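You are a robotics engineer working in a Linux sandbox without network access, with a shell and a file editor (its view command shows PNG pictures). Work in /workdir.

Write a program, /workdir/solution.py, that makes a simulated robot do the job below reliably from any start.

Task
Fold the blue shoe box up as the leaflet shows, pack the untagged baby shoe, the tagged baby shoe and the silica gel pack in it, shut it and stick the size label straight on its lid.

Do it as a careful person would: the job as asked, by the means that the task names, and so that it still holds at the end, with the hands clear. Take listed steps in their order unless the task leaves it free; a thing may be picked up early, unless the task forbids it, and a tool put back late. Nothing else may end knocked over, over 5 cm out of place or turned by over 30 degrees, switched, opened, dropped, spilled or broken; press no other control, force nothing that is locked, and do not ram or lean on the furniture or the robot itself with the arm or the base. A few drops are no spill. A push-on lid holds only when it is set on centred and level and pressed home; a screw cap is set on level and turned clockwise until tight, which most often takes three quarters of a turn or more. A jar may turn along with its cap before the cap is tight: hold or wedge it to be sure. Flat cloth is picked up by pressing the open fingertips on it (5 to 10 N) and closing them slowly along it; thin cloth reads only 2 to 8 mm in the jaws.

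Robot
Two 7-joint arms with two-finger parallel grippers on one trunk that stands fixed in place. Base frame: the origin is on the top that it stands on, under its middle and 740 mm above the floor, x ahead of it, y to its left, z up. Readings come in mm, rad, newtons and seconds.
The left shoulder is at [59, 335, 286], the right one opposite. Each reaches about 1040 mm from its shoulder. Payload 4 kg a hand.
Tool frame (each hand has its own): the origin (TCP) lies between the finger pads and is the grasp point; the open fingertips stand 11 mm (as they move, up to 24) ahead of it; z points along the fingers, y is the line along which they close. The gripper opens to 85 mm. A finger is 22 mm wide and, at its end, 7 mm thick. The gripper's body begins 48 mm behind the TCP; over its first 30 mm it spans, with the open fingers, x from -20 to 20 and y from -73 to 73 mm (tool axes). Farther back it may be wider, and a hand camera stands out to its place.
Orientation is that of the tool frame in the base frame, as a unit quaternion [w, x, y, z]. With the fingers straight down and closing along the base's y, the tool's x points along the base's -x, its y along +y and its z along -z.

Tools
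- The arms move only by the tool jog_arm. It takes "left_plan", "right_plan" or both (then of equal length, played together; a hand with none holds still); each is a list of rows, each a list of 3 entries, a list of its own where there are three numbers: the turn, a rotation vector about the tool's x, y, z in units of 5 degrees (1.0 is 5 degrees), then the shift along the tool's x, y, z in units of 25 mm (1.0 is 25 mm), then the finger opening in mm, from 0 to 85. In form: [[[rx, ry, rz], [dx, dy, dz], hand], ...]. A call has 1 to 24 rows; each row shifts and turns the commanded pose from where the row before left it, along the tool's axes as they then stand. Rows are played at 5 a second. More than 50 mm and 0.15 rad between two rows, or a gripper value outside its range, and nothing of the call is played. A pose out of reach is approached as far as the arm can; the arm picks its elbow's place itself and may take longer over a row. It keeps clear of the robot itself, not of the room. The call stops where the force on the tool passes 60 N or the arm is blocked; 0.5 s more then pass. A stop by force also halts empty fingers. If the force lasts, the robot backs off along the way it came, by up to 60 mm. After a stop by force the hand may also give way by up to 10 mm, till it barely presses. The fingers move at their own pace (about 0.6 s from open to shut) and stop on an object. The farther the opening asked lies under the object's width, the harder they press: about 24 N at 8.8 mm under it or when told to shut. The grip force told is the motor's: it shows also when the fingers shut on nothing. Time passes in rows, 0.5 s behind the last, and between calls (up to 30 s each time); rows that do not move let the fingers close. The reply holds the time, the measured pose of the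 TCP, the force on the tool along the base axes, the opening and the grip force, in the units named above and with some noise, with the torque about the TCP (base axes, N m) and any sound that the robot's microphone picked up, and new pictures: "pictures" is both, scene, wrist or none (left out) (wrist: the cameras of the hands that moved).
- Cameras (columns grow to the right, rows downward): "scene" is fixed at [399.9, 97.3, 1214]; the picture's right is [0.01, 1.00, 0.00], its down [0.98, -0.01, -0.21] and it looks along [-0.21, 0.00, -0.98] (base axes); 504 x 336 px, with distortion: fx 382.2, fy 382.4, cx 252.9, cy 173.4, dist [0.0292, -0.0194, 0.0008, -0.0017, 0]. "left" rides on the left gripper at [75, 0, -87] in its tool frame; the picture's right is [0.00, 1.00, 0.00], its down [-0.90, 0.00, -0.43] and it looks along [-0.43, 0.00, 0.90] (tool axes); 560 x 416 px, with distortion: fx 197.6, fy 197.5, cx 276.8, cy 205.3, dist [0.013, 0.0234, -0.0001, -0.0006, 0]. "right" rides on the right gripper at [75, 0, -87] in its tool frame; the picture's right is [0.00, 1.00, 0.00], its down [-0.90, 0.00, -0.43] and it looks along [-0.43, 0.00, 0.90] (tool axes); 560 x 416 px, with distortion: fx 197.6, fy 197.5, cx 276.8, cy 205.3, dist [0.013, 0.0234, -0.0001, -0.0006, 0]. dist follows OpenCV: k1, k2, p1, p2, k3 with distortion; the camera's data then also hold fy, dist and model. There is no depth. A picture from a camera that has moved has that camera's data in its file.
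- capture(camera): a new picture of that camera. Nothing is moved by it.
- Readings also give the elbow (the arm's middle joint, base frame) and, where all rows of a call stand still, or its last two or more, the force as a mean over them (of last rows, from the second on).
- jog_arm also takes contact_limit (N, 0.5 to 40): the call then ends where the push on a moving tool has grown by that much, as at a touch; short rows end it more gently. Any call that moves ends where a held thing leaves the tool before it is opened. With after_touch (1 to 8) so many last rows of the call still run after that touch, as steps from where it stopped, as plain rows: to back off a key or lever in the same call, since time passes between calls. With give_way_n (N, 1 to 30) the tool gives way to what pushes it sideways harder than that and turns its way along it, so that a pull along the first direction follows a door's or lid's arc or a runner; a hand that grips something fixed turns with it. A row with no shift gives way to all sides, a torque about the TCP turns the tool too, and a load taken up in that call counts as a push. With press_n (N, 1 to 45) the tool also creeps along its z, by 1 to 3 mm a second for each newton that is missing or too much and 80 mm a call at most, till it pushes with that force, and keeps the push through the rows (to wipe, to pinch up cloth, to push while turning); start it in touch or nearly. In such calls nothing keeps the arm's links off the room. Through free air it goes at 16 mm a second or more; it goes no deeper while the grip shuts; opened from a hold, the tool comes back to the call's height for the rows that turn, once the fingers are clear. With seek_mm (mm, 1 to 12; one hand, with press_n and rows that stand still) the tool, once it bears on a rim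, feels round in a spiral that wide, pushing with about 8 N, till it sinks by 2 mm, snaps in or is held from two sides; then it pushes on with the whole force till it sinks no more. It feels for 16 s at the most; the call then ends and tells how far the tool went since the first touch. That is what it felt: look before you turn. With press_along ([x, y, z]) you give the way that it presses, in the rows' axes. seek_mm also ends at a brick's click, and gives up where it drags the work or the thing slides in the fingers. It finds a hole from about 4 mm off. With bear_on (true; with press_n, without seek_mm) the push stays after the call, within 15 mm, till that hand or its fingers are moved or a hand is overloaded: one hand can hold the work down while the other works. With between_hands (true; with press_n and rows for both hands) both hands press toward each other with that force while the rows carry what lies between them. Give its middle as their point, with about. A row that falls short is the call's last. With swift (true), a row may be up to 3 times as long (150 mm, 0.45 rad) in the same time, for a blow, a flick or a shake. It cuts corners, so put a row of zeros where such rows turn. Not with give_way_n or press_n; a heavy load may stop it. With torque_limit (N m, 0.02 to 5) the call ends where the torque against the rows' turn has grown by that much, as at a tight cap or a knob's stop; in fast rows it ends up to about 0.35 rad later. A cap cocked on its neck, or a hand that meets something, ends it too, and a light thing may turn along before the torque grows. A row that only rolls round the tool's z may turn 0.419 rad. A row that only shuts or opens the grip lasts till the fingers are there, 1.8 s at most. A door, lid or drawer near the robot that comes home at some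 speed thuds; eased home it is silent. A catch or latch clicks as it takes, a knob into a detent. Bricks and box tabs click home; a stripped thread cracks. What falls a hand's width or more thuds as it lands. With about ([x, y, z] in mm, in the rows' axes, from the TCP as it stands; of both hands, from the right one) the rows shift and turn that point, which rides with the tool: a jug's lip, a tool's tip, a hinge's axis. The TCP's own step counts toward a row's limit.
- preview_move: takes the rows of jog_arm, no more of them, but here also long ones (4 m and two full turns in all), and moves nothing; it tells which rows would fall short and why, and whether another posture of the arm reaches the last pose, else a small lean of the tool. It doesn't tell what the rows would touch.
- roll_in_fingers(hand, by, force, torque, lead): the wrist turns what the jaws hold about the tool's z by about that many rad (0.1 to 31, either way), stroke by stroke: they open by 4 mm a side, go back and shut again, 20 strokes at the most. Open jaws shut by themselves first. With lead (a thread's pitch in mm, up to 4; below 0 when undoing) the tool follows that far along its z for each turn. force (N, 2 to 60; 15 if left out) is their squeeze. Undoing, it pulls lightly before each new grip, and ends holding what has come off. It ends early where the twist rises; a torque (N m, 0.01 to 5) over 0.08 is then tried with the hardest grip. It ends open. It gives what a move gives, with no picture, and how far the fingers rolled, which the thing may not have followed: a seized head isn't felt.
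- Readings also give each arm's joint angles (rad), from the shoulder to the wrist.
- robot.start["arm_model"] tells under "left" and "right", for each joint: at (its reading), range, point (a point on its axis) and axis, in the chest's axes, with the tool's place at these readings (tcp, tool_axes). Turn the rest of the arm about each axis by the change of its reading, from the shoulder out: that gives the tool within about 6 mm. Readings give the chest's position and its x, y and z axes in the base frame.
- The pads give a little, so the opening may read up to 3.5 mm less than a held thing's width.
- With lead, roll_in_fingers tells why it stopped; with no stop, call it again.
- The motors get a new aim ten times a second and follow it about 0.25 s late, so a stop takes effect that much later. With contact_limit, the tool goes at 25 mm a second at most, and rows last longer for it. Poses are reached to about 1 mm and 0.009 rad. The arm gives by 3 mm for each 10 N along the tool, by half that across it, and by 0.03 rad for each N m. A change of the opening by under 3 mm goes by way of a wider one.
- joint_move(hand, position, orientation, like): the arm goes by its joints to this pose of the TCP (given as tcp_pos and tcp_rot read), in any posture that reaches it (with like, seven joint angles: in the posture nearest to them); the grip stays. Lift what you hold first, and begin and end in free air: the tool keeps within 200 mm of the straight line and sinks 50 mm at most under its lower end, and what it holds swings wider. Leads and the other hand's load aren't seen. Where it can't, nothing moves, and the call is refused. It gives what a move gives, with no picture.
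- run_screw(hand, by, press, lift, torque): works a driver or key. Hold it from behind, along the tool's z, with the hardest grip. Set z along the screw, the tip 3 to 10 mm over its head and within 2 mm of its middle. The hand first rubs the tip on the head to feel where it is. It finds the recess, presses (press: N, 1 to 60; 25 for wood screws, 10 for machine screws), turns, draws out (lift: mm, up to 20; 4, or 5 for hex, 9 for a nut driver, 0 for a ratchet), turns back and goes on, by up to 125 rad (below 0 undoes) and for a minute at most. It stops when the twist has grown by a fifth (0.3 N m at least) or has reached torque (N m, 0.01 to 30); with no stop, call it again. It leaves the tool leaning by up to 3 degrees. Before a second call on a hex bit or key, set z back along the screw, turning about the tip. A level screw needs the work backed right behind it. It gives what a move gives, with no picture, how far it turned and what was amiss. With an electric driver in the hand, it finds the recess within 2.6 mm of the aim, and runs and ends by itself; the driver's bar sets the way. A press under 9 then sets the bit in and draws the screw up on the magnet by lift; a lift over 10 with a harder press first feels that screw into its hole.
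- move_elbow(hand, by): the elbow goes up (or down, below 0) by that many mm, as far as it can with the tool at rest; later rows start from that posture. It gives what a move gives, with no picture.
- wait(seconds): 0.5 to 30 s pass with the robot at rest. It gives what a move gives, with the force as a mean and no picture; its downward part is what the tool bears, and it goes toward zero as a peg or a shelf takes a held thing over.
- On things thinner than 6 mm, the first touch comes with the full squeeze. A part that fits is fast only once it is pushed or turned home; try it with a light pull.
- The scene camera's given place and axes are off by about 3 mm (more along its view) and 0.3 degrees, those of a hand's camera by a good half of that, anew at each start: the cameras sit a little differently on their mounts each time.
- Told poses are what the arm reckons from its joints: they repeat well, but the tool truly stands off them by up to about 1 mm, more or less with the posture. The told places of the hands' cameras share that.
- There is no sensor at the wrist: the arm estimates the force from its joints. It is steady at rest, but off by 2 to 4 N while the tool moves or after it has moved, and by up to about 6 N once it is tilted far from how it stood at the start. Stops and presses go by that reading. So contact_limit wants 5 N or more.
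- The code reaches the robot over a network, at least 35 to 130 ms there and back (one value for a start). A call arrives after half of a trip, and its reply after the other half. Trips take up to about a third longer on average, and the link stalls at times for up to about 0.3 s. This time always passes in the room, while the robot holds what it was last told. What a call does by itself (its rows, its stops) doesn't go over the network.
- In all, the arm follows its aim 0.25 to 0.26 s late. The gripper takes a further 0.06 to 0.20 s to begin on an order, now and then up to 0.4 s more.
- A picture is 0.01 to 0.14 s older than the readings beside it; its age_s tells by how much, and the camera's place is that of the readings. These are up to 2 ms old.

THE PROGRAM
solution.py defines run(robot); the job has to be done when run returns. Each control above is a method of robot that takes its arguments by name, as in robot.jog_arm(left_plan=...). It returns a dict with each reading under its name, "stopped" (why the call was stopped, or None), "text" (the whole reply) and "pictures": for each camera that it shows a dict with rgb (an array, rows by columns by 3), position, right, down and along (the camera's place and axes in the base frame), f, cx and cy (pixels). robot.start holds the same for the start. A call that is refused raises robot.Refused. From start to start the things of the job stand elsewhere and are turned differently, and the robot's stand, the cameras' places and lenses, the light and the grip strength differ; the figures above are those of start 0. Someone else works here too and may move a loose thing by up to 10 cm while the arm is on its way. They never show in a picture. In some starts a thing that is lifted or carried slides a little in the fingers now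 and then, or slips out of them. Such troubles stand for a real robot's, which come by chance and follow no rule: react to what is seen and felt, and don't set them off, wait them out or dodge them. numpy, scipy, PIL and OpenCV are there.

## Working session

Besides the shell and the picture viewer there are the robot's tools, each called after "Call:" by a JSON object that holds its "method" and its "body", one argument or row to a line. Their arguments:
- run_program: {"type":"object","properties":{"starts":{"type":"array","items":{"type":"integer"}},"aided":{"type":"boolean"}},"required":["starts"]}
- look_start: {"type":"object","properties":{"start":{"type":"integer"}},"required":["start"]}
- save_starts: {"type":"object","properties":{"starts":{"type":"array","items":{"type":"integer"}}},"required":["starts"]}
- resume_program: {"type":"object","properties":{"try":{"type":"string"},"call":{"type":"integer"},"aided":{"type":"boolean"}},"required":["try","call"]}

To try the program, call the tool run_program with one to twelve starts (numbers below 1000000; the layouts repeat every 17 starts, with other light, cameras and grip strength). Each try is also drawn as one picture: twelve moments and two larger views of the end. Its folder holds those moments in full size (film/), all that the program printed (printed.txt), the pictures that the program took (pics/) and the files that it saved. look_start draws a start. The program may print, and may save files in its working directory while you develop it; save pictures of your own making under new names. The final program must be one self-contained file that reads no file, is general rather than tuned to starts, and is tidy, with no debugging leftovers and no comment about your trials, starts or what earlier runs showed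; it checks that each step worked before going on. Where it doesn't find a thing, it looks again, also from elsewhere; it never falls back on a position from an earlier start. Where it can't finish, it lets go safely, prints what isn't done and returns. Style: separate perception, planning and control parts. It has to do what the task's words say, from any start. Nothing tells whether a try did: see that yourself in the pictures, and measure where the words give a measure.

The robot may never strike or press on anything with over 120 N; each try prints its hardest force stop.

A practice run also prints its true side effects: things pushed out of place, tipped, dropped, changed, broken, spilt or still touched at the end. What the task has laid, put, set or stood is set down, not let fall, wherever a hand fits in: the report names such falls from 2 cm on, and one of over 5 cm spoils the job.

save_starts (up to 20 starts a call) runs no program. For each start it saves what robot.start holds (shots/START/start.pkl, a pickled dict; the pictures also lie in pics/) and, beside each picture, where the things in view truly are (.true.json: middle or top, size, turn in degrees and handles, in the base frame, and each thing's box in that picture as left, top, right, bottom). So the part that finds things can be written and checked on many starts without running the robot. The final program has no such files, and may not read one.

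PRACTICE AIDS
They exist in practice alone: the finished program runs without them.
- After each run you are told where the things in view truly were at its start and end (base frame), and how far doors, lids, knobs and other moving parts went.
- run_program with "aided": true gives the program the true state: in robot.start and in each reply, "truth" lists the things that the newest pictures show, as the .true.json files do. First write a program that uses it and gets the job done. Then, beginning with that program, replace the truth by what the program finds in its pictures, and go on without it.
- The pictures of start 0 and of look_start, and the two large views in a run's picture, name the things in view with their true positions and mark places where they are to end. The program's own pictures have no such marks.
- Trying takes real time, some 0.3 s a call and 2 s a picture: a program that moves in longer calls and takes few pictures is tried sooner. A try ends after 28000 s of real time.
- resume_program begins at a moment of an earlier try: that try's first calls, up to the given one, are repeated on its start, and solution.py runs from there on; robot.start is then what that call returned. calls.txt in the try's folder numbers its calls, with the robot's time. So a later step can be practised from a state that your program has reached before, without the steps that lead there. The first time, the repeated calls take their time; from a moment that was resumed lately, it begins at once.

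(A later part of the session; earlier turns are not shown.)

```bash
cd /workdir; grep -H "TROUBLE\|PACKED.*False\|FALSE\|LOST" runs/064*/log.txt; grep -n "== 9" runs/064_start18/log.txt; tail -60 runs/064_start18/log.txt | cut -c1-260
```

```text
runs/064_start18/log.txt:  TROUBLE OutOfReach('a pose was out of reach of the left hand') ['shut', 'shut_lid', 'move', '<lambda>', '_', 'play']
runs/064_start31/log.txt:  TROUBLE Trouble('an ear did not stay folded') ['fold_ears', 'expect_fold']
runs/064_start31/log.txt:  TROUBLE Trouble('an ear did not stay folded') ['fold_ears', 'expect_fold']
runs/064_start31/log.txt:  TROUBLE Trouble('an ear did not stay folded') ['second_side', 'fold_side', 'with_retries', 'fold_ears', 'expect_fold']
runs/064_start35/log.txt:  TROUBLE OutOfReach('a pose was out of reach of the left hand') ['shut', 'shut_lid', 'move', '<lambda>', '_', 'play']
runs/064_start40/log.txt:  TROUBLE Slipped('the thing slipped out of the fingers') ['pack', 'carry_over_slot', '<lambda>', '_', 'play']
runs/064_start40/log.txt:  TROUBLE Blocked('a hand was blocked') ['label', 'stick_label', 'hold_label_over_lid', 'come_to_dab', '<lambda>', '_', 'play']
runs/064_start46/log.txt:  TROUBLE Slipped('the thing slipped out of the fingers') ['pack', 'carry_over_slot', '<lambda>', '_', 'play']
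runs/064_start48/log.txt:  TROUBLE Trouble('an ear did not stay folded') ['fold_ears', 'expect_fold']
runs/064_start48/log.txt:  TROUBLE Trouble('an ear did not stay folded') ['fold_ears', 'expect_fold']
runs/064_start48/log.txt:  TROUBLE Trouble('an ear did not stay folded') ['second_side', 'fold_side', 'with_retries', 'fold_ears', 'expect_fold']
196:== 9 shut the box call 220 t479
  LOOK#59 pack moved[0.8 0.9 0.1] err[ 0.4  0.1 -0.2] q0.96 n262 0.4s front=89/89 back=84/- rfe=90/- rbe=90/- ro=91/- rt=90/- ri=90/- lfe=86/90 lbe=90/90 lo=89/90 lt=90/86 li=90/94 
 189 t422 set_down 3 r e[ 0.2 -0.3 -0.2] F[ 0. -2.  0.] w7.2 r-21
 190 t426 set_down 7 r e[-0.3  0.2 -0.1] F[-1. -1.  3.] w7.2 r-13
 191 t429 set_down 8 r e[ 0.5 -0.2  0.4] F[ 1. -0. -1.] w17.9 r-22
  PACKED#61 untagged shoe True [ 0.9  1.1 -0.8]
  INBOX untag [-19.6 -28.  -91. ] z[3.0, 65.0] tilt0
== 7 pack the tagged shoe call 192 t429
 193 t434 come_to> 21 r [ 617. -656.  166.] r131 j-0.1/-0.2 el30 l [400. 600. 330.] r-16 j0.6/0.9 el90
  SEE#62 tagged shoe True (array([ 641.6, -678.7, -161.2]), array([-1.3,  1.2,  1.8])) ([640.0, -678.0, 31.0], -163.0, 0)
 195 t436 come_to> 1 r [ 617. -656.  166.] r134 j-0.1/-0.2 el31 l [400. 600. 330.] r-16 j0.6/0.9 el90
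 196 t437 pick_up 2 r e[0.7 0.1 1. ] F[-1. -4.  0.] w22.0 r134
  NEAR#63 tagged shoe q0.91 n96 [ 0.9  0.5 -2. ] [ 1.3 -1.2 -1.8]
 198 t440 pick_up 5 r e[0.5 0.  0.6] F[-1. -2.  0.] w22.0 r134
 199 t442 pick_up 6 r e[0.6 0.1 1. ] F[-2. -1. -1.] w7.5 r134
 200 t448 carry_over_slot> 21 r [ 333. -294.  161.] r-51 j0.4/0.5 el27
  LOOK#64 pack moved[-0.3 -0.1  0.1] err[ 0.2 -0.  -0.2] q0.95 n241 0.4s front=90/- back=85/- rfe=90/- rbe=89/- ro=91/- rt=90/- ri=90/- lfe=90/- lbe=90/90 lo=90/90 lt=90/86 li=90/94 
 203 t449 set_down 3 r e[-0.1  1.   0.4] F[ 0. -3.  0.] w7.5 r-48
 204 t453 set_down 7 r e[-0.3  0.1  0.4] F[ 0. -2. -1.] w7.5 r-35
 205 t456 set_down 8 r e[0.1 0.8 0.1] F[ 0. -3. -0.] w18.5 r-53
  PACKED#66 tagged shoe True [-1.3 -2.3  2.2]
  INBOX untag [-19.3 -30.8 -91. ] z[3.0, 65.0] tilt0 tagge [-23.1  28.5 -88. ] z[3.0, 65.0] tilt0
== 8 pack the silica gel pack call 206 t456
 207 t459 come_to> 6 r [ 474. -452.  135.] r6 j0.2/0.3 el41 l [400. 600. 330.] r-16 j0.6/0.9 el90
  SEE#67 silica gel pack True (array([ 442.9, -439.7,   70.2]), array([ 0.1, -1.1,  0.2])) ([444.0, -440.0, 13.0], -110.0, 0)
 209 t461 come_to> 1 r [ 474. -451.  135.] r6 j0.2/0.3 el40 l [400. 600. 330.] r-16 j0.6/0.9 el90
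 210 t462 pick_up 2 r e[0.7 1.1 0.8] F[ 0. -1.  1.] w62.4 r7
  NEAR#68 silica gel pack q1.00 n54 [-0.1 -0.3  0.1] [ 0.1 -1.1 -0.2]
 212 t465 pick_up 5 r e[0.1 0.8 0.7] F[ 1. -2.  1.] w62.4 r8
 213 t467 pick_up 6 r e[0.9 1.2 1.2] F[-0. -1.  0.] w40.0 r8
 214 t471 carry_over_slot> 13 r [ 271. -198.  138.] r-45 j0.2/0.2 el14
  LOOK#69 pack moved[-0.6 -0.3 -0.1] err[-0.4 -0.4 -0.2] q0.91 n135 0.4s front=89/- back=85/- rfe=90/90 rbe=90/90 ro=89/90 rt=90/84 ri=90/95 lfe=90/- lbe=90/- lo=90/- lt=90/- li=90/- 
 217 t472 set_down 3 r e[ 0.5  1.4 -0.1] F[ 1. -2. -0.] w40.0 r-42
 218 t476 set_down 7 r e[1.1 0.6 0.8] F[0. 1. 0.] w40.0 r-23
 219 t479 set_down 8 r e[0.6 1.4 0.5] F[1. 0. 0.] w48.4 r-46
  PACKED#71 silica gel pack True [-0.7 -1.   0.2]
  INBOX untag [-19.3 -30.8 -91. ] z[3.0, 65.0] tilt0 tagge [-23.1  28.5 -88. ] z[3.0, 65.0] tilt0 silic [67.6 -1.9 90. ] z[3.0, 28.0] tilt0
== 9 shut the box call 220 t479
 222 t484 fold_flap> 12 r [ 411. -301.  142.] r21 j0.0/0.1 el6
 225 t492 fold_flap> 36 l [ 148. -200.  321.] r-94 j-0.2/-0.2 el24
  LOOK#72 fold_flap moved[ 0.   1.4 -0.3] err[-0.3  1.  -0.5] q0.95 n470 0.5s front=90/89 back=81/- rfe=90/- rbe=88/- ro=89/- rt=90/- ri=90/- lfe=90/90 lbe=91/90 lo=90/90 lt=89/86 li=90/94 
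 228 t496 fold_flap 7 r e[1.3 0.9 0.8] F[-2. -2.  1.] w9.6 r21
 229 t499 fold_flap 8 l e[ 0.4 -0.5  0. ] F[-1.  1.  1.] w2.9 r-89
 231 t508 fold_flap 32 l e[ 1.2 -0.5 -1.3] F[-2.  0. -1.] w30.0 r-97
 232 t510 fold_flap 5 r e[1.1 0.5 1.5] F[ 0. -2.  1.] w22.8 r22
  TIGHT shut_lid travel left reach 49 at 0/14 [ 227. -144.  316.] [304. -18.  97.] roll 179 at 4
 233 t516 shut_lid> 14 r [ 361. -448.  235.] r-5 j0.3/0.4 el42 l [ 124. -161.  235.] r11 j0.8/1.3 el180
  LOOK#74 shut_lid moved[ 3.3 -0.8  0.9] err[1.5 0.  0.4] q0.99 n252 0.5s front=90/- back=84/- flap?=51/55 rfe=90/- rbe=90/90 ro=90/90 rt=90/84 ri=90/- lfe=90/- lbe=90/90 lo=90/- lt=90/84 li=90/- 
 236 t519 shut_lid 8 r e[1.1 0.  0.9] F[-0. -2. -1.] w2.9 r-3 l e[-0.1 -0.7 -1.2] F[-1.  0.  1.] w3.2 r14
  TIGHT shut_lid  left reach 140 at 13/23 [ 236. -190.  176.] [572.  61.  87.] roll 174 at 4
 237 t524 shut_lid 23 r e[0.4 0.1 2. ] F[-1.  0.  7.] w3.2 r18 l e[ 0.9 -1.  -0.5] F[3. 0. 1.] w3.2 r-145
 238 t527 shut_lid 8 r e[ 1.4 -0.4  0.5] F[ 2. -1.  3.] w20.0 r26
 239 t531 shut_lid 20 r e[1.  0.  0.8] F[ 1. -3. -3.] w85.2 r-25
 240 t534 shut_lid 8 l e[ 1.3 -1.1 -1.4] F[-2.  1.  1.] w20.0 r-138
   ! 241 ['left hand out of reach, approached as far as the arm can: row 20 (row 20: joint 5, 7 at its end (1 is at the shoulder); short by 3.0 mm and 0.122 rad)']
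 241 t540 shut_lid 29 l e[0. 0. 0.] F[-3.  0.  0.] w0.0 r-175
  TROUBLE OutOfReach('a pose was out of reach of the left hand') ['shut', 'shut_lid', 'move', '<lambda>', '_', 'play']
  state#76 {'flap': 57, 'lt': 84, 'lo': 90, 'lid': 42, 'back': 87, 'lw': 88, 'front': 89, 'li': 95, 'rt': 84, 'rw': 88}
   ! 245 ['left hand out of reach, approached as far as the arm can: row 11 (row 11: joint 5, 7 at its end (1 is at the shoulder); short by 21.0 mm and 0.0 rad)']
 245 t544 let_go 13 l e[0. 0. 0.] F[-2.  0.  0.] w52.8 r-174
 246 t551 let_go 14 r e[1.2 0.4 1.2] F[ 1. -2. -2.] w85.2 r-50
```

```bash
cd /workdir; cat p/e_job.py
```

```text
# ======================================================================================
# The job
# ======================================================================================

def with_retries(step, cell, *arguments, free=HANDS, tries=3):
    """Do a step; when it goes wrong, take the free hands back and begin it again."""
    for left in reversed(range(tries)):
        try:
            return step(cell, *arguments)
        except Trouble:
            if not left:
                raise
            cell.let_go(free)


def expect_fold(angles, crease, least, what):
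    if angles[crease] < least:
        raise Trouble(f'{what} did not stay folded')


def push_blank(cell, path):
    """Press on the flat blank with both hands and slide them along the path. The blank follows most of the way."""
    arms, presses = cell.arms, pushers([cell.box] + path, cell.room())
    cell.travel({hand: cell.box.way(press['start'][0]) for hand, press in presses.items()})
    arms.move(cell.box, {hand: press['press'] for hand, press in presses.items()})
    arms.move(BASE, {hand: [frame.way(press['press'][-1]) for frame in path] + [path[-1].way(way) for way in press['leave']]
                     for hand, press in presses.items()})
    cell.box = cell.box.toward(path[-1], 0.75)
    cell.look_at_box(slack=20)


def turn_blank(cell, pivot):
    for _ in range(12):
        if abs(wrap(cell.box.yaw - FACING)) < 12:
            return
        push_blank(cell, turning_path(cell.box, pivot)[:5])
    raise Trouble('the flat box could not be turned round')


def place_blank(cell):
    """Slide the flat blank to where both arms can fold it. Tells which side is to be folded first."""
    stretch, path, _ = choose_place([first_stretch(side) for side in (1, -1)], cell.box, {}, cell.table, staying(cell.things))
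    goal = path[-1] if path else cell.box
    for count in range(12):
        if cell.box.distance(goal) < max(7, 2 * count):
            return stretch.side
        push_blank(cell, slide_path(cell.box, goal, box_cloud([{}]), cell.room())[1][:6])
    raise Trouble('the flat box could not be slid into reach')


def fold_front_wall(cell, side):
    crew = Crew(cell, side, front_wall_script())
    crew.approach(crew.script.edge.above(), crew.script.hold['start'][0])
    angles = cell.look_at_box({'front': range(0, 91, 10)})
    crew.hold('press')
    if angles['front'] < 15:
        crew.lift_edge()
    cell.look_at_box({'front': range(0, 91, 10)})
    crew.work('fold')
    cell.arms.wait(12)
    crew.work('leave')
    crew.hold('leave')
    expect_fold(cell.look_at_box({'front': range(30, 111, 10)}), 'front', 72, 'the front wall')


def fold_back_wall(cell, side):
    """Raise the back wall by its ear on this side, and keep hold of the ear."""
    crew, ear = Crew(cell, side, back_wall_script()), ('back ear', side)
    crew.approach(crew.script.edge.above(), crew.script.hold['start'][0])
    angles = cell.look_at_box({ear: range(0, 61, 10)})
    crew.hold('press')
    if angles[ear] < 15:
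        crew.lift_edge()
    crew.work('pinch')
    crew.expect_card("the back wall's ear")
    crew.work('raise')
    crew.expect_card("the back wall's ear", limits=(1.8, 12))
    crew.work('bear')
    crew.hold('leave')
    cell.folds.update({'back': 88, ear: 55})


def fold_ears(cell, side):
    front, back = ('front ear', side), ('back ear', side)
    crew = Crew(cell, side, ears_script(back_ear_out=cell.folds.get(back, 0) < 40))
    crew.approach(crew.script.work['start'][0])
    cell.look_at_box()
    crew.work('back')
    cell.folds[back] = 85
    cell.look_at_box({back: range(0, 121, 10)})
    for low in (16, 24, 12):
        crew.move(ears_script(False, low).work['front'])
        cell.folds[front] = 55
        if cell.look_at_front_ear(crew.worker, side) > 42:
            break
    crew.work('squeeze', 'leave')
    cell.folds[front] = 80
    crew.approach(side_wall_script().edge.above())
    cell.look_at_front_ear(crew.worker, side, {back: range(0, 121, 10)})
    for ear in (front, back):
        expect_fold(cell.folds, ear, 55, 'an ear')


def raise_side_wall(cell, side):
    crew, outer, inner = Crew(cell, side, side_wall_script()), ('outer', side), ('inner', side)
    crew.approach(crew.script.edge.above())
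    crew.lift_edge()
    crew.work('pinch')
    crew.expect_card('the side panel')
    crew.work('raise', 'let go')
    cell.folds.update({outer: 50, ('top', side): 30, inner: 30})
    angles = cell.look_at_box({outer: range(0, 91, 10), inner: range(0, 91, 10)})
    expect_fold(angles, outer, 25, 'the side panel')
    return angles


def latch_side_wall(cell, side, back_angle):
    """Roll the inner wall in over the ears and press the wall down until its tabs click into the floor.

    The ears are only low enough for that while the back wall stands nearly upright.
    """
    crew, arms = Crew(cell, side, side_wall_script()), cell.arms
    clicks, ear_held = arms.clicks, cell.folds.get(('outer', -side), 0) < 45

    def press(width, depth):
        """Tells whether the wall was too high for this depth."""
        try:
            crew.move(latch_press(width, depth))
        except Blocked:
            return True
        finally:
            crew.move([wall_grip(36, width, rows=2)])
        return False

    if ear_held and back_angle < 87:
        crew.steepen_back_wall(min(8, 88.5 - back_angle))
    for runs in (('tip in', 'straddle', 'roll'), ('flatten',)):
        crew.work(*runs)
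        if norm(arms.force(crew.worker)) > 28:
            raise Trouble('the inner wall jammed')
    press(13.5, 16)
    least = 11
    for count, width in enumerate((9, 9, 8.2, 9.7, 8.6, 10.3, 7.6) * 2):
        if arms.clicks > clicks:
            press(10.5, max(least, 12.5))
            cell.folds.update(side_folded(side))
            return
        if ear_held and count in (2, 5, 9):
            crew.steepen_back_wall(2.5)
        depth = max(least, 13 - count)
        least = depth + 2 if press(width, depth) else max(11, least - 0.5)
    raise Trouble('the tabs of a side wall did not click home')


def fold_side(cell, side):
    worker = [hand_on(cell.box, side)]
    with_retries(fold_ears, cell, side, free=worker)
    latch_side_wall(cell, side, with_retries(raise_side_wall, cell, side, free=worker)['back'])


def slide_box(cell, side, stretches):
    """Slide the box by the finished wall that the hand on this side holds. Tells the stretch chosen."""
    stretch, path, _ = choose_place(stretches, cell.box, cell.folds, cell.table, staying(cell.things))
    if path:
        hand, held = hand_on(cell.box, side), on_side(side, wall_grip(58, 0, 0))
        cell.travel({other(hand): lookout(other(hand), PARKED)})
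        cell.arms.move(BASE, {hand: [frame.way(held) for frame in path]})
        cell.box = path[-1]
    return stretch


def change_hold(cell, side):
    """The hand that folded this side takes the wall, and the other hand lets go of its ear."""
    crew, ear = Crew(cell, -side, back_wall_script()), ('back ear', -side)
    wall_hand = Crew(cell, side, None)
    wall_hand.move([wall_grip(40, 14, rows=2), wall_grip(58, 14, 0, rows=2), wall_grip(58, 0, 0, rows=3)])
    wall_hand.expect_card('the side wall', limits=(7.5, 12))
    crew.work('leave')
    cell.folds.update({**WALLS_UP, ear: 55})
    cell.look_at_box({ear: range(20, 91, 10)})
    slide_box(cell, side, [second_stretch(-side)])
    wall_hand.move([wall_grip(55, 0, 0, rows=2)])


def finish_folding(cell, side):
    """The hands let go of the box after the one on this side has slid it. Tells which side shuts the lid."""
    cell.folds.update(OPEN_BOX)
    crew = Crew(cell, side, None)
    Crew(cell, -side, None).move([wall_grip(36, 14, rows=2), wall_grip(60, 14, rows=2), wall_grip(60, 30, rows=2), wall_grip(140, 30)])
    crew.move([wall_grip(58, 0, 0, rows=2)])
    cell.look_at_box()
    stretch = slide_box(cell, side, [last_stretch(each) for each in (1, -1)])
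    crew.move([wall_grip(58, 30, 0, rows=3), wall_grip(140, 30, 0)])
    cell.view_box()
    cell.look_at_box({'lid': range(-35, 16, 5)})
    return stretch.side


def come_to(cell, name, plan_for):
    """Bring a hand over a thing, as planned for the place where it is then seen to be. Returns the plan."""
    for _ in range(4):
        before = cell.things[name]
        plan = plan_for(before)
        cell.travel_alone(plan.hand, before.way(plan.above()._replace(width=85)))
        if not cell.recognise(name, cell.eyes.view(plan.hand), before):
            cell.search(name)
        if before.distance(cell.things[name]) < 20:
            cell.travel_alone(plan.hand, cell.things[name].way(plan.above()))
            return plan
    raise Trouble(f'the {name} did not keep still')


def pick_up(cell, name, grasp_for):
    arms = cell.arms
    grasp = come_to(cell, name, grasp_for)
    hand, frame = grasp.hand, cell.things[name]
    arms.move(frame, {hand: [grasp.near()]})
    cell.expect_unmoved(name, hand)
    if arms.move(frame, {hand: [grasp.open.paced(10)]}, touch=12):
        raise Trouble(f'the fingers met something on their way to the {name}')
    arms.move(frame, {hand: [grasp.shut._replace(rows=4), grasp.shut.shifted((0, 0, 30), step=15)]}, carrying=True)
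    expect_held(arms, name, grasp)
    cell.loads[hand] = load_spheres(name, grasp.shut)
    return grasp


def carry_over_slot(cell, name, grasp, frame, gates=()):
    arms, hand = cell.arms, grasp.hand
    solids = cell.around(name) + TABLE_TOP, cell.arm(other(hand))
    arms.play({hand: carry(hand, arms.told[hand], arms.roll(hand), frame.way(grasp.over_slot(105)), gates, *solids,
                           cell.loads[hand])}, carrying=True)
    expect_held(arms, name, grasp)


def set_down(cell, grasp, frame, floor):
    arms, hand = cell.arms, grasp.hand
    if arms.wound_up(hand) and not arms.can_follow(hand, straight(arms.told[hand], frame.way(grasp.over_slot(floor)))):
        arms.unwind(hand, frame.way(grasp.over_slot(340)))
    arms.move(frame, {hand: [grasp.over_slot(105), grasp.over_slot(88, step=15)]}, carrying=True)
    arms.move(frame, {hand: [grasp.over_slot(floor + 1, step=12)]}, touch=10, carrying=True)
    arms.move(frame, {hand: grasp.leave(arms.measured(hand).p[2] - grasp.shut.p[2])})
    del cell.loads[hand]


def set_aside(cell, name, busy):
    grasp = pick_up(cell, name, lambda frame: choose_spot(name, frame, busy, cell.around(name)))
    carry_over_slot(cell, name, grasp, BASE)
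    set_down(cell, grasp, BASE, 0)
    cell.things[name] = grasp.slot


def nudge_feeder(cell, azimuth):
    arms = cell.arms
    nudge = come_to(cell, LABEL, lambda frame: choose_nudge(frame, azimuth, cell.around(LABEL))[1])
    frame = cell.things[LABEL]
    cell.expect_unmoved(LABEL, nudge.hand)
    if arms.move(frame, {nudge.hand: [nudge.lower()]}, touch=10):
        raise Trouble('the fingers met something on their way to the feeder')
    arms.move(frame, {nudge.hand: nudge.push()})
    cell.things[LABEL] = frame.frame(nudge.shift())
    cell.recognise(LABEL, cell.eyes.view(nudge.hand), cell.things[LABEL])


def make_room(cell):
    """Move what would hinder the folding, and turn the blank round if its lid points away from the robot."""
    pivot, options, busy = choose_clearing(cell.box, cell.things, cell.table)
    for name, option in options.items():
        if option.action:
            with_retries(nudge_feeder, cell, option.action.azimuth)
        elif not option.frame:
            with_retries(set_aside, cell, name, busy, tries=5)
    if pivot is not None:
        with_retries(turn_blank, cell, pivot)


def pack(cell, name, toes, row):
    grasp = pick_up(cell, name, lambda frame: choose_grasp(name, frame, toes, row, cell.box, cell.around(name)))
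    try:
        carry_over_slot(cell, name, grasp, cell.box, gates=[cell.box.place((250 * side, -15, 0)) for side in (1, -1)])
        cell.look_at_box(cameras=[grasp.hand, 'scene'], slack=1)
        set_down(cell, grasp, cell.box, CARD)
    except Slipped:
        if norm((cell.arms.told[grasp.hand].p - cell.box.origin)[:2]) > 110:
            raise
        cell.let_go([grasp.hand])
    cell.expect_packed(name, grasp)
    del cell.things[name]
    cell.packed[name] = grasp.slot


def expect_held(arms, name, grasp):
    width = arms.width(grasp.hand)
    if not (grasp.shut.width + 2 < width < grasp.shut.width + 10 if name == GEL else 4 < width < 14):
        raise Slipped(f'the {name} is not in the fingers')


def lid_slant(cell):
    """How the open lid leans, which is as usual unless its crease is seen to be bent."""
    return LID_OPEN + cell.folds['lid'] * (abs(cell.folds['lid']) > 5)


def fold_flap(cell, side):
    crew = Crew(cell, side, flap_script(lid_slant(cell)))
    crew.approach(crew.script.work['start'][0], crew.script.hold['start'][0])
    cell.look_at_box()
    crew.hold('pinch')
    crew.work('pinch')
    crew.expect_card("the lid's flap")
    crew.work('fold', 'leave')
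    crew.hold('leave')
    cell.folds['flap'] = 55


def shut_lid(cell, side):
    """Both hands fold the wings and lower the lid; the hand on this side then tucks in the flap."""
    arms, script = cell.arms, wing_script(lid_slant(cell))
    wings = [Crew(cell, each, script) for each in (side, -side)]

    def both(*names):
        arms.move(cell.box, {crew.worker: [on_side(crew.side, way) for name in names for way in script.work[name]] for crew in wings})

    cell.travel({crew.worker: cell.box.way(on_side(crew.side, script.work['start'][0])) for crew in wings})
    cell.look_at_box({'flap': range(0, 91, 10)})
    both('pinch')
    for crew in wings:
        crew.expect_card('a wing of the lid')
    both('fold', 'lower')
    wings[0].work('leave')
    lid = Crew(cell, side, lid_script())
    lid.work('start', 'take')
    wings[1].work('leave')
    cell.packed.clear()
    cell.folds.update({'lid': 46, 'flap': 57, ('wing', 1): 89, ('wing', -1): 89})
    backstop = choose_backstop(cell.box, cell.folds, side, cell.room())
    arms.move(cell.box, {lid.holder: backstop})
    for _ in range(3):
        lid.work('fold', 'lower', 'tuck')
        cell.folds.update({**SHUT_BOX, 'lid': 70, 'flap': 78})
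        if cell.look_at_box({'flap': (35, 45, 55, 65, 100), 'lid': range(62, 83, 4)})['flap'] > 82:
            break
        lid.work('again')
    else:
        raise Trouble("the lid's flap did not go in behind the front wall")
    lid.work('push', 'leave')
    arms.move(cell.box, {lid.holder: backstop[:-4:-1]})
    cell.view_box()
    cell.folds.update(SHUT_BOX)
    cell.look_at_box()
    lid.approach(lid.script.work['press'][-1])
    lid.work('press')
    cell.view_box()
    expect_fold(cell.look_at_box({'lid': range(40, 96, 5)}), 'lid', 87, 'the lid')


def peel_label(cell):
    """Take the label by its free edge and pull it off the feeder, gently enough to leave the feeder standing."""
    arms = cell.arms
    hold = come_to(cell, LABEL, lambda frame: choose_label_hold(frame, cell.box, cell.around(LABEL))[0])
    hand, frame = hold.hand, cell.things[LABEL]
    arms.move(frame, {hand: hold.take()[:1]})
    cell.expect_unmoved(LABEL, hand)
    arms.wait(0.5)
    at_rest, z, hardest = arms.force(hand)[2], 92, 0
    arms.move(frame, {hand: [*hold.take()[1:], hold.peeled(z)]})
    for count in range(200):
        arms.wait(1 if count < 20 or z > 92 else 4)
        pull = at_rest - arms.force(hand)[2]
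        hardest = max(hardest, pull)
        if pull < 6.5:
            z += min(6, (8 - pull) / 2)
            arms.move(frame, {hand: [hold.peeled(z)]}, carrying=True)
        if z > 150 or z > 125 and hardest < 3.5:
            break
    if hardest < 3.5 or z <= 150:
        raise Trouble('the label did not come off the feeder')
    arms.move(frame, {hand: [hold.lower_finger(-20, 185)]}, carrying=True)
    cell.loads[hand] = hold.load()
    return hold


def come_to_dab(cell, hand, frame, choices, width, down_too):
    """Bring the hand over the label for the first way of dabbing that is open to it."""
    for dabbing in choices[:16]:
        pin = in_rows(dabbing.above(), dabbing.pin()) if down_too else []
        path = cell.open_route(hand, frame.way(dabbing.above()._replace(width=width)), [frame.way(way) for way in pin])
        if path:
            cell.arms.play({hand: path})
            return dabbing
    raise OutOfReach(hand)


def hold_label_over_lid(cell, hold, place):
    """Returns the ways of dabbing, and how the label is seen to sit in the fingers."""
    hand, presser = hold.hand, other(hold.hand)
    for _ in range(3):
        frame = cell.box.frame(place)
        choices = dabbings(hold, frame, cell.around())
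        cell.travel_alone(hand, frame.way(hold.over_lid()))
        dabbing = come_to_dab(cell, presser, frame, choices, 85, False)
        cell.look_at_box(cameras=[presser, 'scene'])
        if frame.distance(cell.box.frame(place)) < 15:
            break
    return [dabbing, *choices], cell.look_at_label(hand, frame, hold)


def stick_label(cell, taken):
    arms, hand, presser = cell.arms, taken.hand, other(taken.hand)
    _, hold, place = choose_label_hold(cell.things[LABEL], cell.box, cell.around(LABEL), taken)
    try:
        choices, slip = hold_label_over_lid(cell, hold, place)
    except OutOfReach:
        for each in (presser, hand):
            cell.begin_afresh(each)
        choices, slip = hold_label_over_lid(cell, hold, place)
    frame = cell.box.frame(place)
    held = frame.frame(slip.inverse())
    arms.move(held, {hand: [hold.over_lid()._replace(rows=2), *hold.lay()]})
    del cell.loads[hand]
    dabbing = come_to_dab(cell, presser, frame, choices, 0, True)
    arms.move(frame, {presser: [dabbing.above()._replace(rows=3), *dabbing.pin()]})
    arms.move(held, {hand: hold.leave()})
    cell.travel({hand: lookout(hand, PARKED)})
    arms.move(frame, {presser: dabbing.dabs()})
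    cell.view_box()
    cell.look_at_box()
    found = fit(cell.eyes.views(HANDS), lid_label_model(LID_TOP), cell.box.frame(place), slack=10)
    if found.quality < 0.5 or abs(wrap(found.frame.yaw - frame.yaw)) > 8:
        raise Trouble('the label is not seen to lie straight on the lid')


class Job:
    """The steps in their order."""

    def __init__(self, robot):
        self.robot, self.cell = robot, Cell(robot)
        self.side = self.lid_side = self.toes = self.rows = None

    def steps(self):
        return [('find the things', self.find), ('put the blank in reach', self.place),
                ('fold up the front and back walls', self.long_walls), ('fold the first side wall', self.first_side),
                ('fold the second side wall', self.second_side), ('set the box ready for packing', self.make_ready),
                *((f'pack the {name}', lambda name=name: self.pack(name)) for name in (UNTAGGED, TAGGED, GEL)),
                ('shut the box', self.shut), ('stick the label on', self.label)]

    def find(self):
        self.cell.survey(self.robot.start['pictures'])

    def place(self):
        make_room(self.cell)
        self.side = with_retries(place_blank, self.cell)

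    def long_walls(self):
        with_retries(fold_front_wall, self.cell, self.side)
        with_retries(fold_back_wall, self.cell, -self.side)

    def first_side(self):
        fold_side(self.cell, self.side)

    def second_side(self):
        change_hold(self.cell, self.side)
        fold_side(self.cell, -self.side)

    def make_ready(self):
        self.lid_side = finish_folding(self.cell, self.side)
        self.toes, self.rows = choose_packing(self.cell.things, self.cell.box, self.cell.around)

    def pack(self, name):
        with_retries(pack, self.cell, name, self.toes, self.rows[name], tries=5)

    def shut(self):
        with_retries(fold_flap, self.cell, -self.lid_side)
        shut_lid(self.cell, self.lid_side)

    def label(self):
        stick_label(self.cell, with_retries(peel_label, self.cell))
        self.cell.travel({hand: lookout(hand, PARKED) for hand in HANDS})


def run(robot):
    job = Job(robot)
    steps = job.steps()
    for number, (_, step) in enumerate(steps):
        try:
            step()
        except (Trouble, robot.Refused) as trouble:
            job.cell.let_go()
            print(f'Stopped: {trouble}. Not done: {"; ".join(name for name, _ in steps[number:])}.')
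            return
    print('The box is folded, packed, shut and labelled.')
```

```bash
cd /workdir; sed -n '/== 4/,$p' runs/064_start31/log.txt | cut -c1-240; echo; sed -n '/== 4/,$p' runs/064_start48/log.txt | cut -c1-240 | head -40
```

```text
== 4 fold the second side wall call 202 t476
 203 t478 change_hold 7 l e[ 0.5  0.1 -1.1] F[-1.  1.  0.] w9.7 r73
 205 t488 change_hold 41 r e[ 1.8  0.  -0.8] F[2. 0. 0.] w0.0 r-19
  LOOK#79 change_hold moved[-0.7 -2.1  0.7] err[-1.3  0.3  0.2] q0.80 n313 0.6s front=85/85 back=83/84 rfe=89/90 rbe=90/90 ro=89/90 rt=91/89 ri=90/91 lbe?=60/49 
  PLAN choose_place (-1, []) 0s
 208 t490 change_hold 2 l e[0.4 0.8 1.6] F[0. 2. 8.] w9.7 r73
 210 t492 fold_ears> 3 r [404.  -5. 132.] r-19 j-0.1/-0.1 el27
  LOOK#81 fold_ears moved[-0.  -1.1  0.5] err[-1.1  1.2 -0.3] q0.77 n303 0.6s front=85/85 back=84/84 rfe=90/90 rbe=90/90 ro=90/90 rt=90/89 ri=90/91 lbe=60/49 
 213 t498 fold_ears 22 r e[ 1.  -0.3 -3.6] F[ 3. -0.  0.] w0.0 r-12
  LOOK#83 fold_ears moved[ 0.2 -0.7 -0. ] err[-0.9  0.5 -0.3] q0.87 n245 0.5s front=85/85 back=84/84 rfe=90/90 rbe=90/90 ro=90/90 rt=90/89 ri=90/91 lfe=-2/-46 lbe?=80/- 
 217 t506 fold_ears 33 r e[ 0.7 -0.1 -2.2] F[1. 1. 0.] w58.4 r-109
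  LOOK#85 look_at_front_ear moved[ 1.2  0.2 -0.1] err[ 0.3  0.7 -0.5] q0.89 n287 0.6s front=85/85 back=84/84 rfe=90/90 rbe=90/90 ro=90/90 rt=90/89 ri=90/92 lfe=55/52 lbe=80/- 
  EAR 53 52.2
 221 t515 fold_ears 28 r e[ 0.6 -1.  -3.7] F[1. 0. 0.] w54.4 r-112
 223 t518 fold_ears> 12 r [390. -59. 143.] r-22 j0.0/0.1 el7
  LOOK#87 look_at_front_ear moved[-1.8  0.1  0.2] err[-1.5  0.8 -0.2] q0.97 n295 0.6s front=90/91 back=85/84 rfe=90/90 rbe=90/90 ro=89/90 rt=90/89 ri=90/92 lfe=78/- lbe?=80/- 
  EAR 1 None
  TROUBLE Trouble('an ear did not stay folded') ['fold_ears', 'expect_fold']
  state#89 {'rfe': 90, 'rbe': 90, 'back': 84, 'front': 90, 'ri': 92, 'ro': 90, 'rt': 89}
 229 t526 let_go 14 r e[ 1.7 -1.3 -2.6] F[ 2. -1.  0.] w85.3 r-25
 231 t528 fold_ears> 4 r [408.  -5. 132.] r-14 j-0.0/0.0 el6
  LOOK#92 fold_ears moved[0.5 0.2 0.1] err[-1.   0.9 -0.1] q0.93 n394 0.6s front=87/90 back=85/84 rfe=90/90 rbe=90/90 ro=90/90 rt=90/89 ri=90/92 lbe=81/- 
 234 t534 fold_ears 22 r e[-0.1 -1.5 -3.6] F[ 2. -1. -0.] w0.0 r-6
  LOOK#94 fold_ears moved[-0.3  0.6 -0.3] err[-1.3  1.5 -0.4] q0.95 n293 0.5s front=89/90 back=84/84 rfe=90/90 rbe=90/90 ro=89/90 rt=90/89 ri=90/92 lfe=-4/84 lbe?=80/- 
 238 t542 fold_ears 33 r e[ 0.1 -0.6 -3. ] F[ 1.  1. -0.] w57.5 r-105
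  LOOK#96 look_at_front_ear moved[ 1.6 -0.2  0.1] err[ 0.2  1.3 -0.3] q0.91 n324 0.6s front=91/90 back=84/84 rfe=90/90 rbe=90/90 ro=91/90 rt=90/89 ri=90/92 lfe=55/84 lbe=80/87 
  EAR 1 84.2
 242 t553 fold_ears 43 r e[ 1.3  0.  -4.6] F[ 1.  0. -0.] w57.5 r-104
  LOOK#98 look_at_front_ear moved[ 0.2 -0.   0. ] err[ 0.4  1.3 -0.3] q0.91 n326 0.5s front=91/90 back=84/84 rfe=90/90 rbe=90/- ro=91/90 rt=90/89 ri=90/92 lfe=55/84 lbe=80/87 
  EAR 1 84.2
 246 t564 fold_ears 44 r e[ 0.6 -0.8 -4.3] F[0. 0. 0.] w57.5 r-104
  LOOK#100 look_at_front_ear moved[0.3 0.  0. ] err[ 0.6  1.3 -0.2] q0.90 n322 0.5s front=91/90 back=84/84 rfe=90/90 rbe=90/- ro=91/90 rt=90/89 ri=90/92 lfe=55/84 lbe=80/87 
  EAR 1 84.2
 250 t572 fold_ears 28 r e[ 0.2 -0.  -3.9] F[ 1.  0. -1.] w54.0 r-108
 252 t575 fold_ears> 12 r [390. -58. 143.] r-16 j0.2/0.2 el26
  LOOK#102 look_at_front_ear moved[-2.1 -0.3  0.2] err[-1.5  1.  -0. ] q0.97 n294 0.4s front=90/91 back=85/84 rfe=90/90 rbe=90/90 ro=89/90 rt=90/88 ri=90/92 lfe=78/- lbe?=80/- 
  EAR 1 None
  TROUBLE Trouble('an ear did not stay folded') ['fold_ears', 'expect_fold']
  state#104 {'rfe': 90, 'back': 84, 'rbe': 90, 'front': 91, 'ri': 92, 'ro': 90, 'rt': 88}
 258 t583 let_go 13 r e[ 0.5 -1.8 -2.7] F[0. 0. 1.] w85.3 r-21
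 260 t584 fold_ears> 4 r [408.  -5. 132.] r-10 j0.1/0.1 el18
  LOOK#107 fold_ears moved[ 0.3 -0.3 -0.1] err[-1.2  0.8 -0.1] q0.96 n406 0.4s front=87/91 back=85/84 rfe=90/90 rbe=90/90 ro=90/90 rt=90/88 ri=90/92 lbe=81/- 
 263 t590 fold_ears 22 r e[-0.9 -1.5 -4.4] F[ 2.  0. -0.] w0.0 r-1
  LOOK#109 fold_ears moved[-0.2  0.5 -0.3] err[-1.4  1.3 -0.4] q0.94 n292 0.6s front=89/91 back=83/84 rfe=90/90 rbe=90/90 ro=89/90 rt=90/88 ri=90/92 lfe=-4/88 lbe?=80/- 
 267 t598 fold_ears 33 r e[ 0.8 -1.  -3.8] F[ 1.  1. -1.] w58.0 r-101
  LOOK#111 look_at_front_ear moved[ 1.7 -0.1  0.1] err[ 0.3  1.2 -0.3] q0.90 n321 0.4s front=91/91 back=84/84 rfe=90/90 rbe=90/90 ro=91/90 rt=90/88 ri=90/92 lfe=55/88 lbe=80/- 
  EAR 1 87.5
 271 t609 fold_ears 43 r e[ 0.5 -0.7 -4.5] F[2. 1. 0.] w58.0 r-101
  LOOK#113 look_at_front_ear moved[0.2 0.1 0. ] err[ 0.6  1.3 -0.2] q0.91 n325 0.4s front=91/91 back=84/84 rfe=90/90 rbe=90/90 ro=91/90 rt=90/88 ri=90/92 lfe=55/88 lbe=80/- 
  EAR 1 87.5
 275 t620 fold_ears 44 r e[ 1.6 -0.7 -5.2] F[ 1.  0. -1.] w58.0 r-101
  LOOK#115 look_at_front_ear moved[-0.1  0.  -0. ] err[ 0.5  1.3 -0.2] q0.91 n328 0.6s front=91/91 back=84/84 rfe=90/90 rbe=90/90 ro=91/90 rt=90/88 ri=90/92 lfe=55/88 lbe=80/- 
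  EAR 1 87.5
 279 t628 fold_ears 28 r e[ 1.2 -1.1 -4.4] F[1. 1. 0.] w54.4 r-105
 281 t631 fold_ears> 12 r [390. -59. 143.] r-12 j0.2/0.3 el40
  LOOK#117 look_at_front_ear moved[-1.9 -0.3  0.1] err[-1.4  1.  -0.1] q0.96 n292 0.6s front=91/91 back=85/84 rfe=90/90 rbe=90/90 ro=89/90 rt=90/88 ri=90/92 lfe=78/- lbe?=80/- 
  EAR 1 None
  TROUBLE Trouble('an ear did not stay folded') ['second_side', 'fold_side', 'with_retries', 'fold_ears', 'expect_fold']
  state#119 {'rfe': 90, 'rbe': 90, 'back': 84, 'front': 91, 'ri': 92, 'ro': 90, 'rt': 88}
 287 t639 let_go 13 l e[ 0.7  0.2 -1.5] F[-0. -1. -1.] w63.2 r53
 288 t645 let_go 13 r e[ 1.  -2.6 -3.5] F[1. 0. 0.] w85.3 r-19

== 4 fold the second side wall call 163 t400
 164 t402 change_hold 7 l e[ 0.9  0.4 -0.9] F[4. 0. 0.] w9.6 r6
 166 t412 change_hold 41 r e[ 0.3 -0.3 -1.6] F[-0. -1.  1.] w0.0 r-15
  LOOK#58 change_hold moved[-1.2 -2.7  0.1] err[-0.4 -2.6 -0.3] q0.83 n320 0.6s front=88/86 back=83/85 rfe=88/90 rbe=90/90 ro=90/90 rt=90/92 ri=90/88 lbe?=51/- 
  PLAN choose_place (-1, []) 0s
 169 t414 change_hold 2 l e[ 0.4 -0.2  1.9] F[3. 1. 7.] w9.6 r6
 171 t416 fold_ears> 3 r [400. -15. 132.] r-16 j-0.1/-0.1 el24
  LOOK#60 fold_ears moved[-0.6 -1.6  0.1] err[-0.7 -1.2 -0.2] q0.85 n314 0.4s front=87/86 back=86/85 rfe=90/90 rbe=90/90 ro=90/90 rt=90/92 ri=90/88 lbe=49/49 
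 174 t422 fold_ears 22 r e[ 0.2 -0.9 -2.3] F[0. 0. 0.] w0.0 r-9
  LOOK#62 fold_ears moved[ 0.4  0.1 -0. ] err[ 0.8 -1.1 -0.2] q0.87 n248 0.5s front=87/86 back=84/85 rfe=89/90 rbe=90/90 ro=90/90 rt=90/92 ri=90/88 lfe=-2/-46 lbe?=80/- 
 178 t430 fold_ears 33 r e[-0.1 -0.3 -2.3] F[-0.  1.  0.] w58.8 r-106
  LOOK#64 look_at_front_ear moved[0.  1.5 0.2] err[-0.2  0.5  0. ] q0.90 n286 0.5s front=85/85 back=85/85 rfe=90/90 rbe=90/90 ro=90/90 rt=90/92 ri=90/89 lfe=54/52 lbe=80/- 
  EAR 53 52.3
 182 t438 fold_ears 28 r e[-0.2 -0.8 -1.7] F[0. 0. 0.] w54.0 r-110
 184 t442 fold_ears> 12 r [385. -70. 143.] r-19 j0.0/0.1 el8
  LOOK#66 look_at_front_ear moved[-1.5 -0.4  0.1] err[-0.7  0.   0.1] q0.96 n297 0.6s front=90/91 back=86/85 rfe=90/90 rbe=90/90 ro=89/90 rt=90/92 ri=90/89 lfe=77/- lbe?=80/- 
  EAR 1 None
  TROUBLE Trouble('an ear did not stay folded') ['fold_ears', 'expect_fold']
  state#68 {'ri': 89, 'rt': 92, 'ro': 90, 'back': 85, 'rfe': 90, 'rbe': 90, 'front': 91}
 190 t450 let_go 13 r e[-1.  -1.6 -1.6] F[ 1. -0. -0.] w84.8 r-22
 192 t451 fold_ears> 4 r [402. -16. 132.] r-10 j0.0/0.0 el4
  LOOK#71 fold_ears moved[ 0.5 -1.2 -0.4] err[-1.2 -1.  -0.2] q0.84 n326 0.6s front=86/91 back=85/85 rfe=90/90 rbe=90/90 ro=89/90 rt=90/92 ri=90/89 lbe=81/- 
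 195 t457 fold_ears 22 r e[-1.  -1.1 -3.2] F[-0.  0.  0.] w0.0 r-3
  LOOK#73 fold_ears moved[0.4 2.1 0. ] err[-0.8  1.1 -0.2] q0.94 n291 0.6s front=88/91 back=85/85 rfe=90/90 rbe=90/90 ro=90/90 rt=90/92 ri=90/89 lfe=-3/84 lbe?=80/- 
 199 t466 fold_ears 33 r e[ 0.1 -0.7 -2.9] F[1. 0. 1.] w58.0 r-102
  LOOK#75 look_at_front_ear moved[ 0.4 -0.5  0.2] err[-0.4  0.6 -0.1] q0.92 n325 0.4s front=90/91 back=85/85 rfe=90/90 rbe=90/90 ro=90/90 rt=90/92 ri=90/89 lfe=54/84 lbe=80/- 
  EAR 5 83.9
 203 t476 fold_ears 43 r e[-0.1 -0.5 -3.2] F[ 0.  0. -0.] w58.4 r-102
  LOOK#77 look_at_front_ear moved[ 0.  -0.3  0. ] err[-0.4  0.4 -0. ] q0.91 n321 0.3s front=90/91 back=85/85 rfe=90/90 rbe=90/90 ro=90/90 rt=90/92 ri=90/89 lfe=54/84 lbe=80/- 
  EAR 5 83.9
 207 t487 fold_ears 44 r e[-0.3  0.1 -3.5] F[ 0. -0.  1.] w58.0 r-102
  LOOK#79 look_at_front_ear moved[0.1 0.1 0. ] err[-0.3  0.4 -0. ] q0.93 n332 0.6s front=90/91 back=85/85 rfe=90/90 rbe=90/90 ro=90/90 rt=90/92 ri=90/89 lfe=54/84 lbe=80/- 
  EAR 5 83.9
 211 t496 fold_ears 28 r e[-0.3 -0.7 -2.9] F[ 1. -1.  1.] w54.0 r-106
 213 t499 fold_ears> 12 r [385. -70. 143.] r-14 j0.2/0.2 el26
  LOOK#81 look_at_front_ear moved[-1.5 -0.2  0.2] err[-0.8  0.2  0.2] q0.97 n294 0.4s front=90/91 back=86/85 rfe=90/90 rbe=90/90 ro=89/90 rt=90/91 ri=90/89 lfe=77/- lbe?=80/- 
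  EAR 1 None
  TROUBLE Trouble('an ear did not stay folded') ['fold_ears', 'expect_fold']
  state#83 {'ri': 89, 'rt': 91, 'ro': 90, 'back': 85, 'rfe': 90, 'rbe': 90, 'front': 91}
 219 t506 let_go 13 r e[-1.1 -1.7 -3.5] F[ 0.  1. -0.] w85.2 r-19
```

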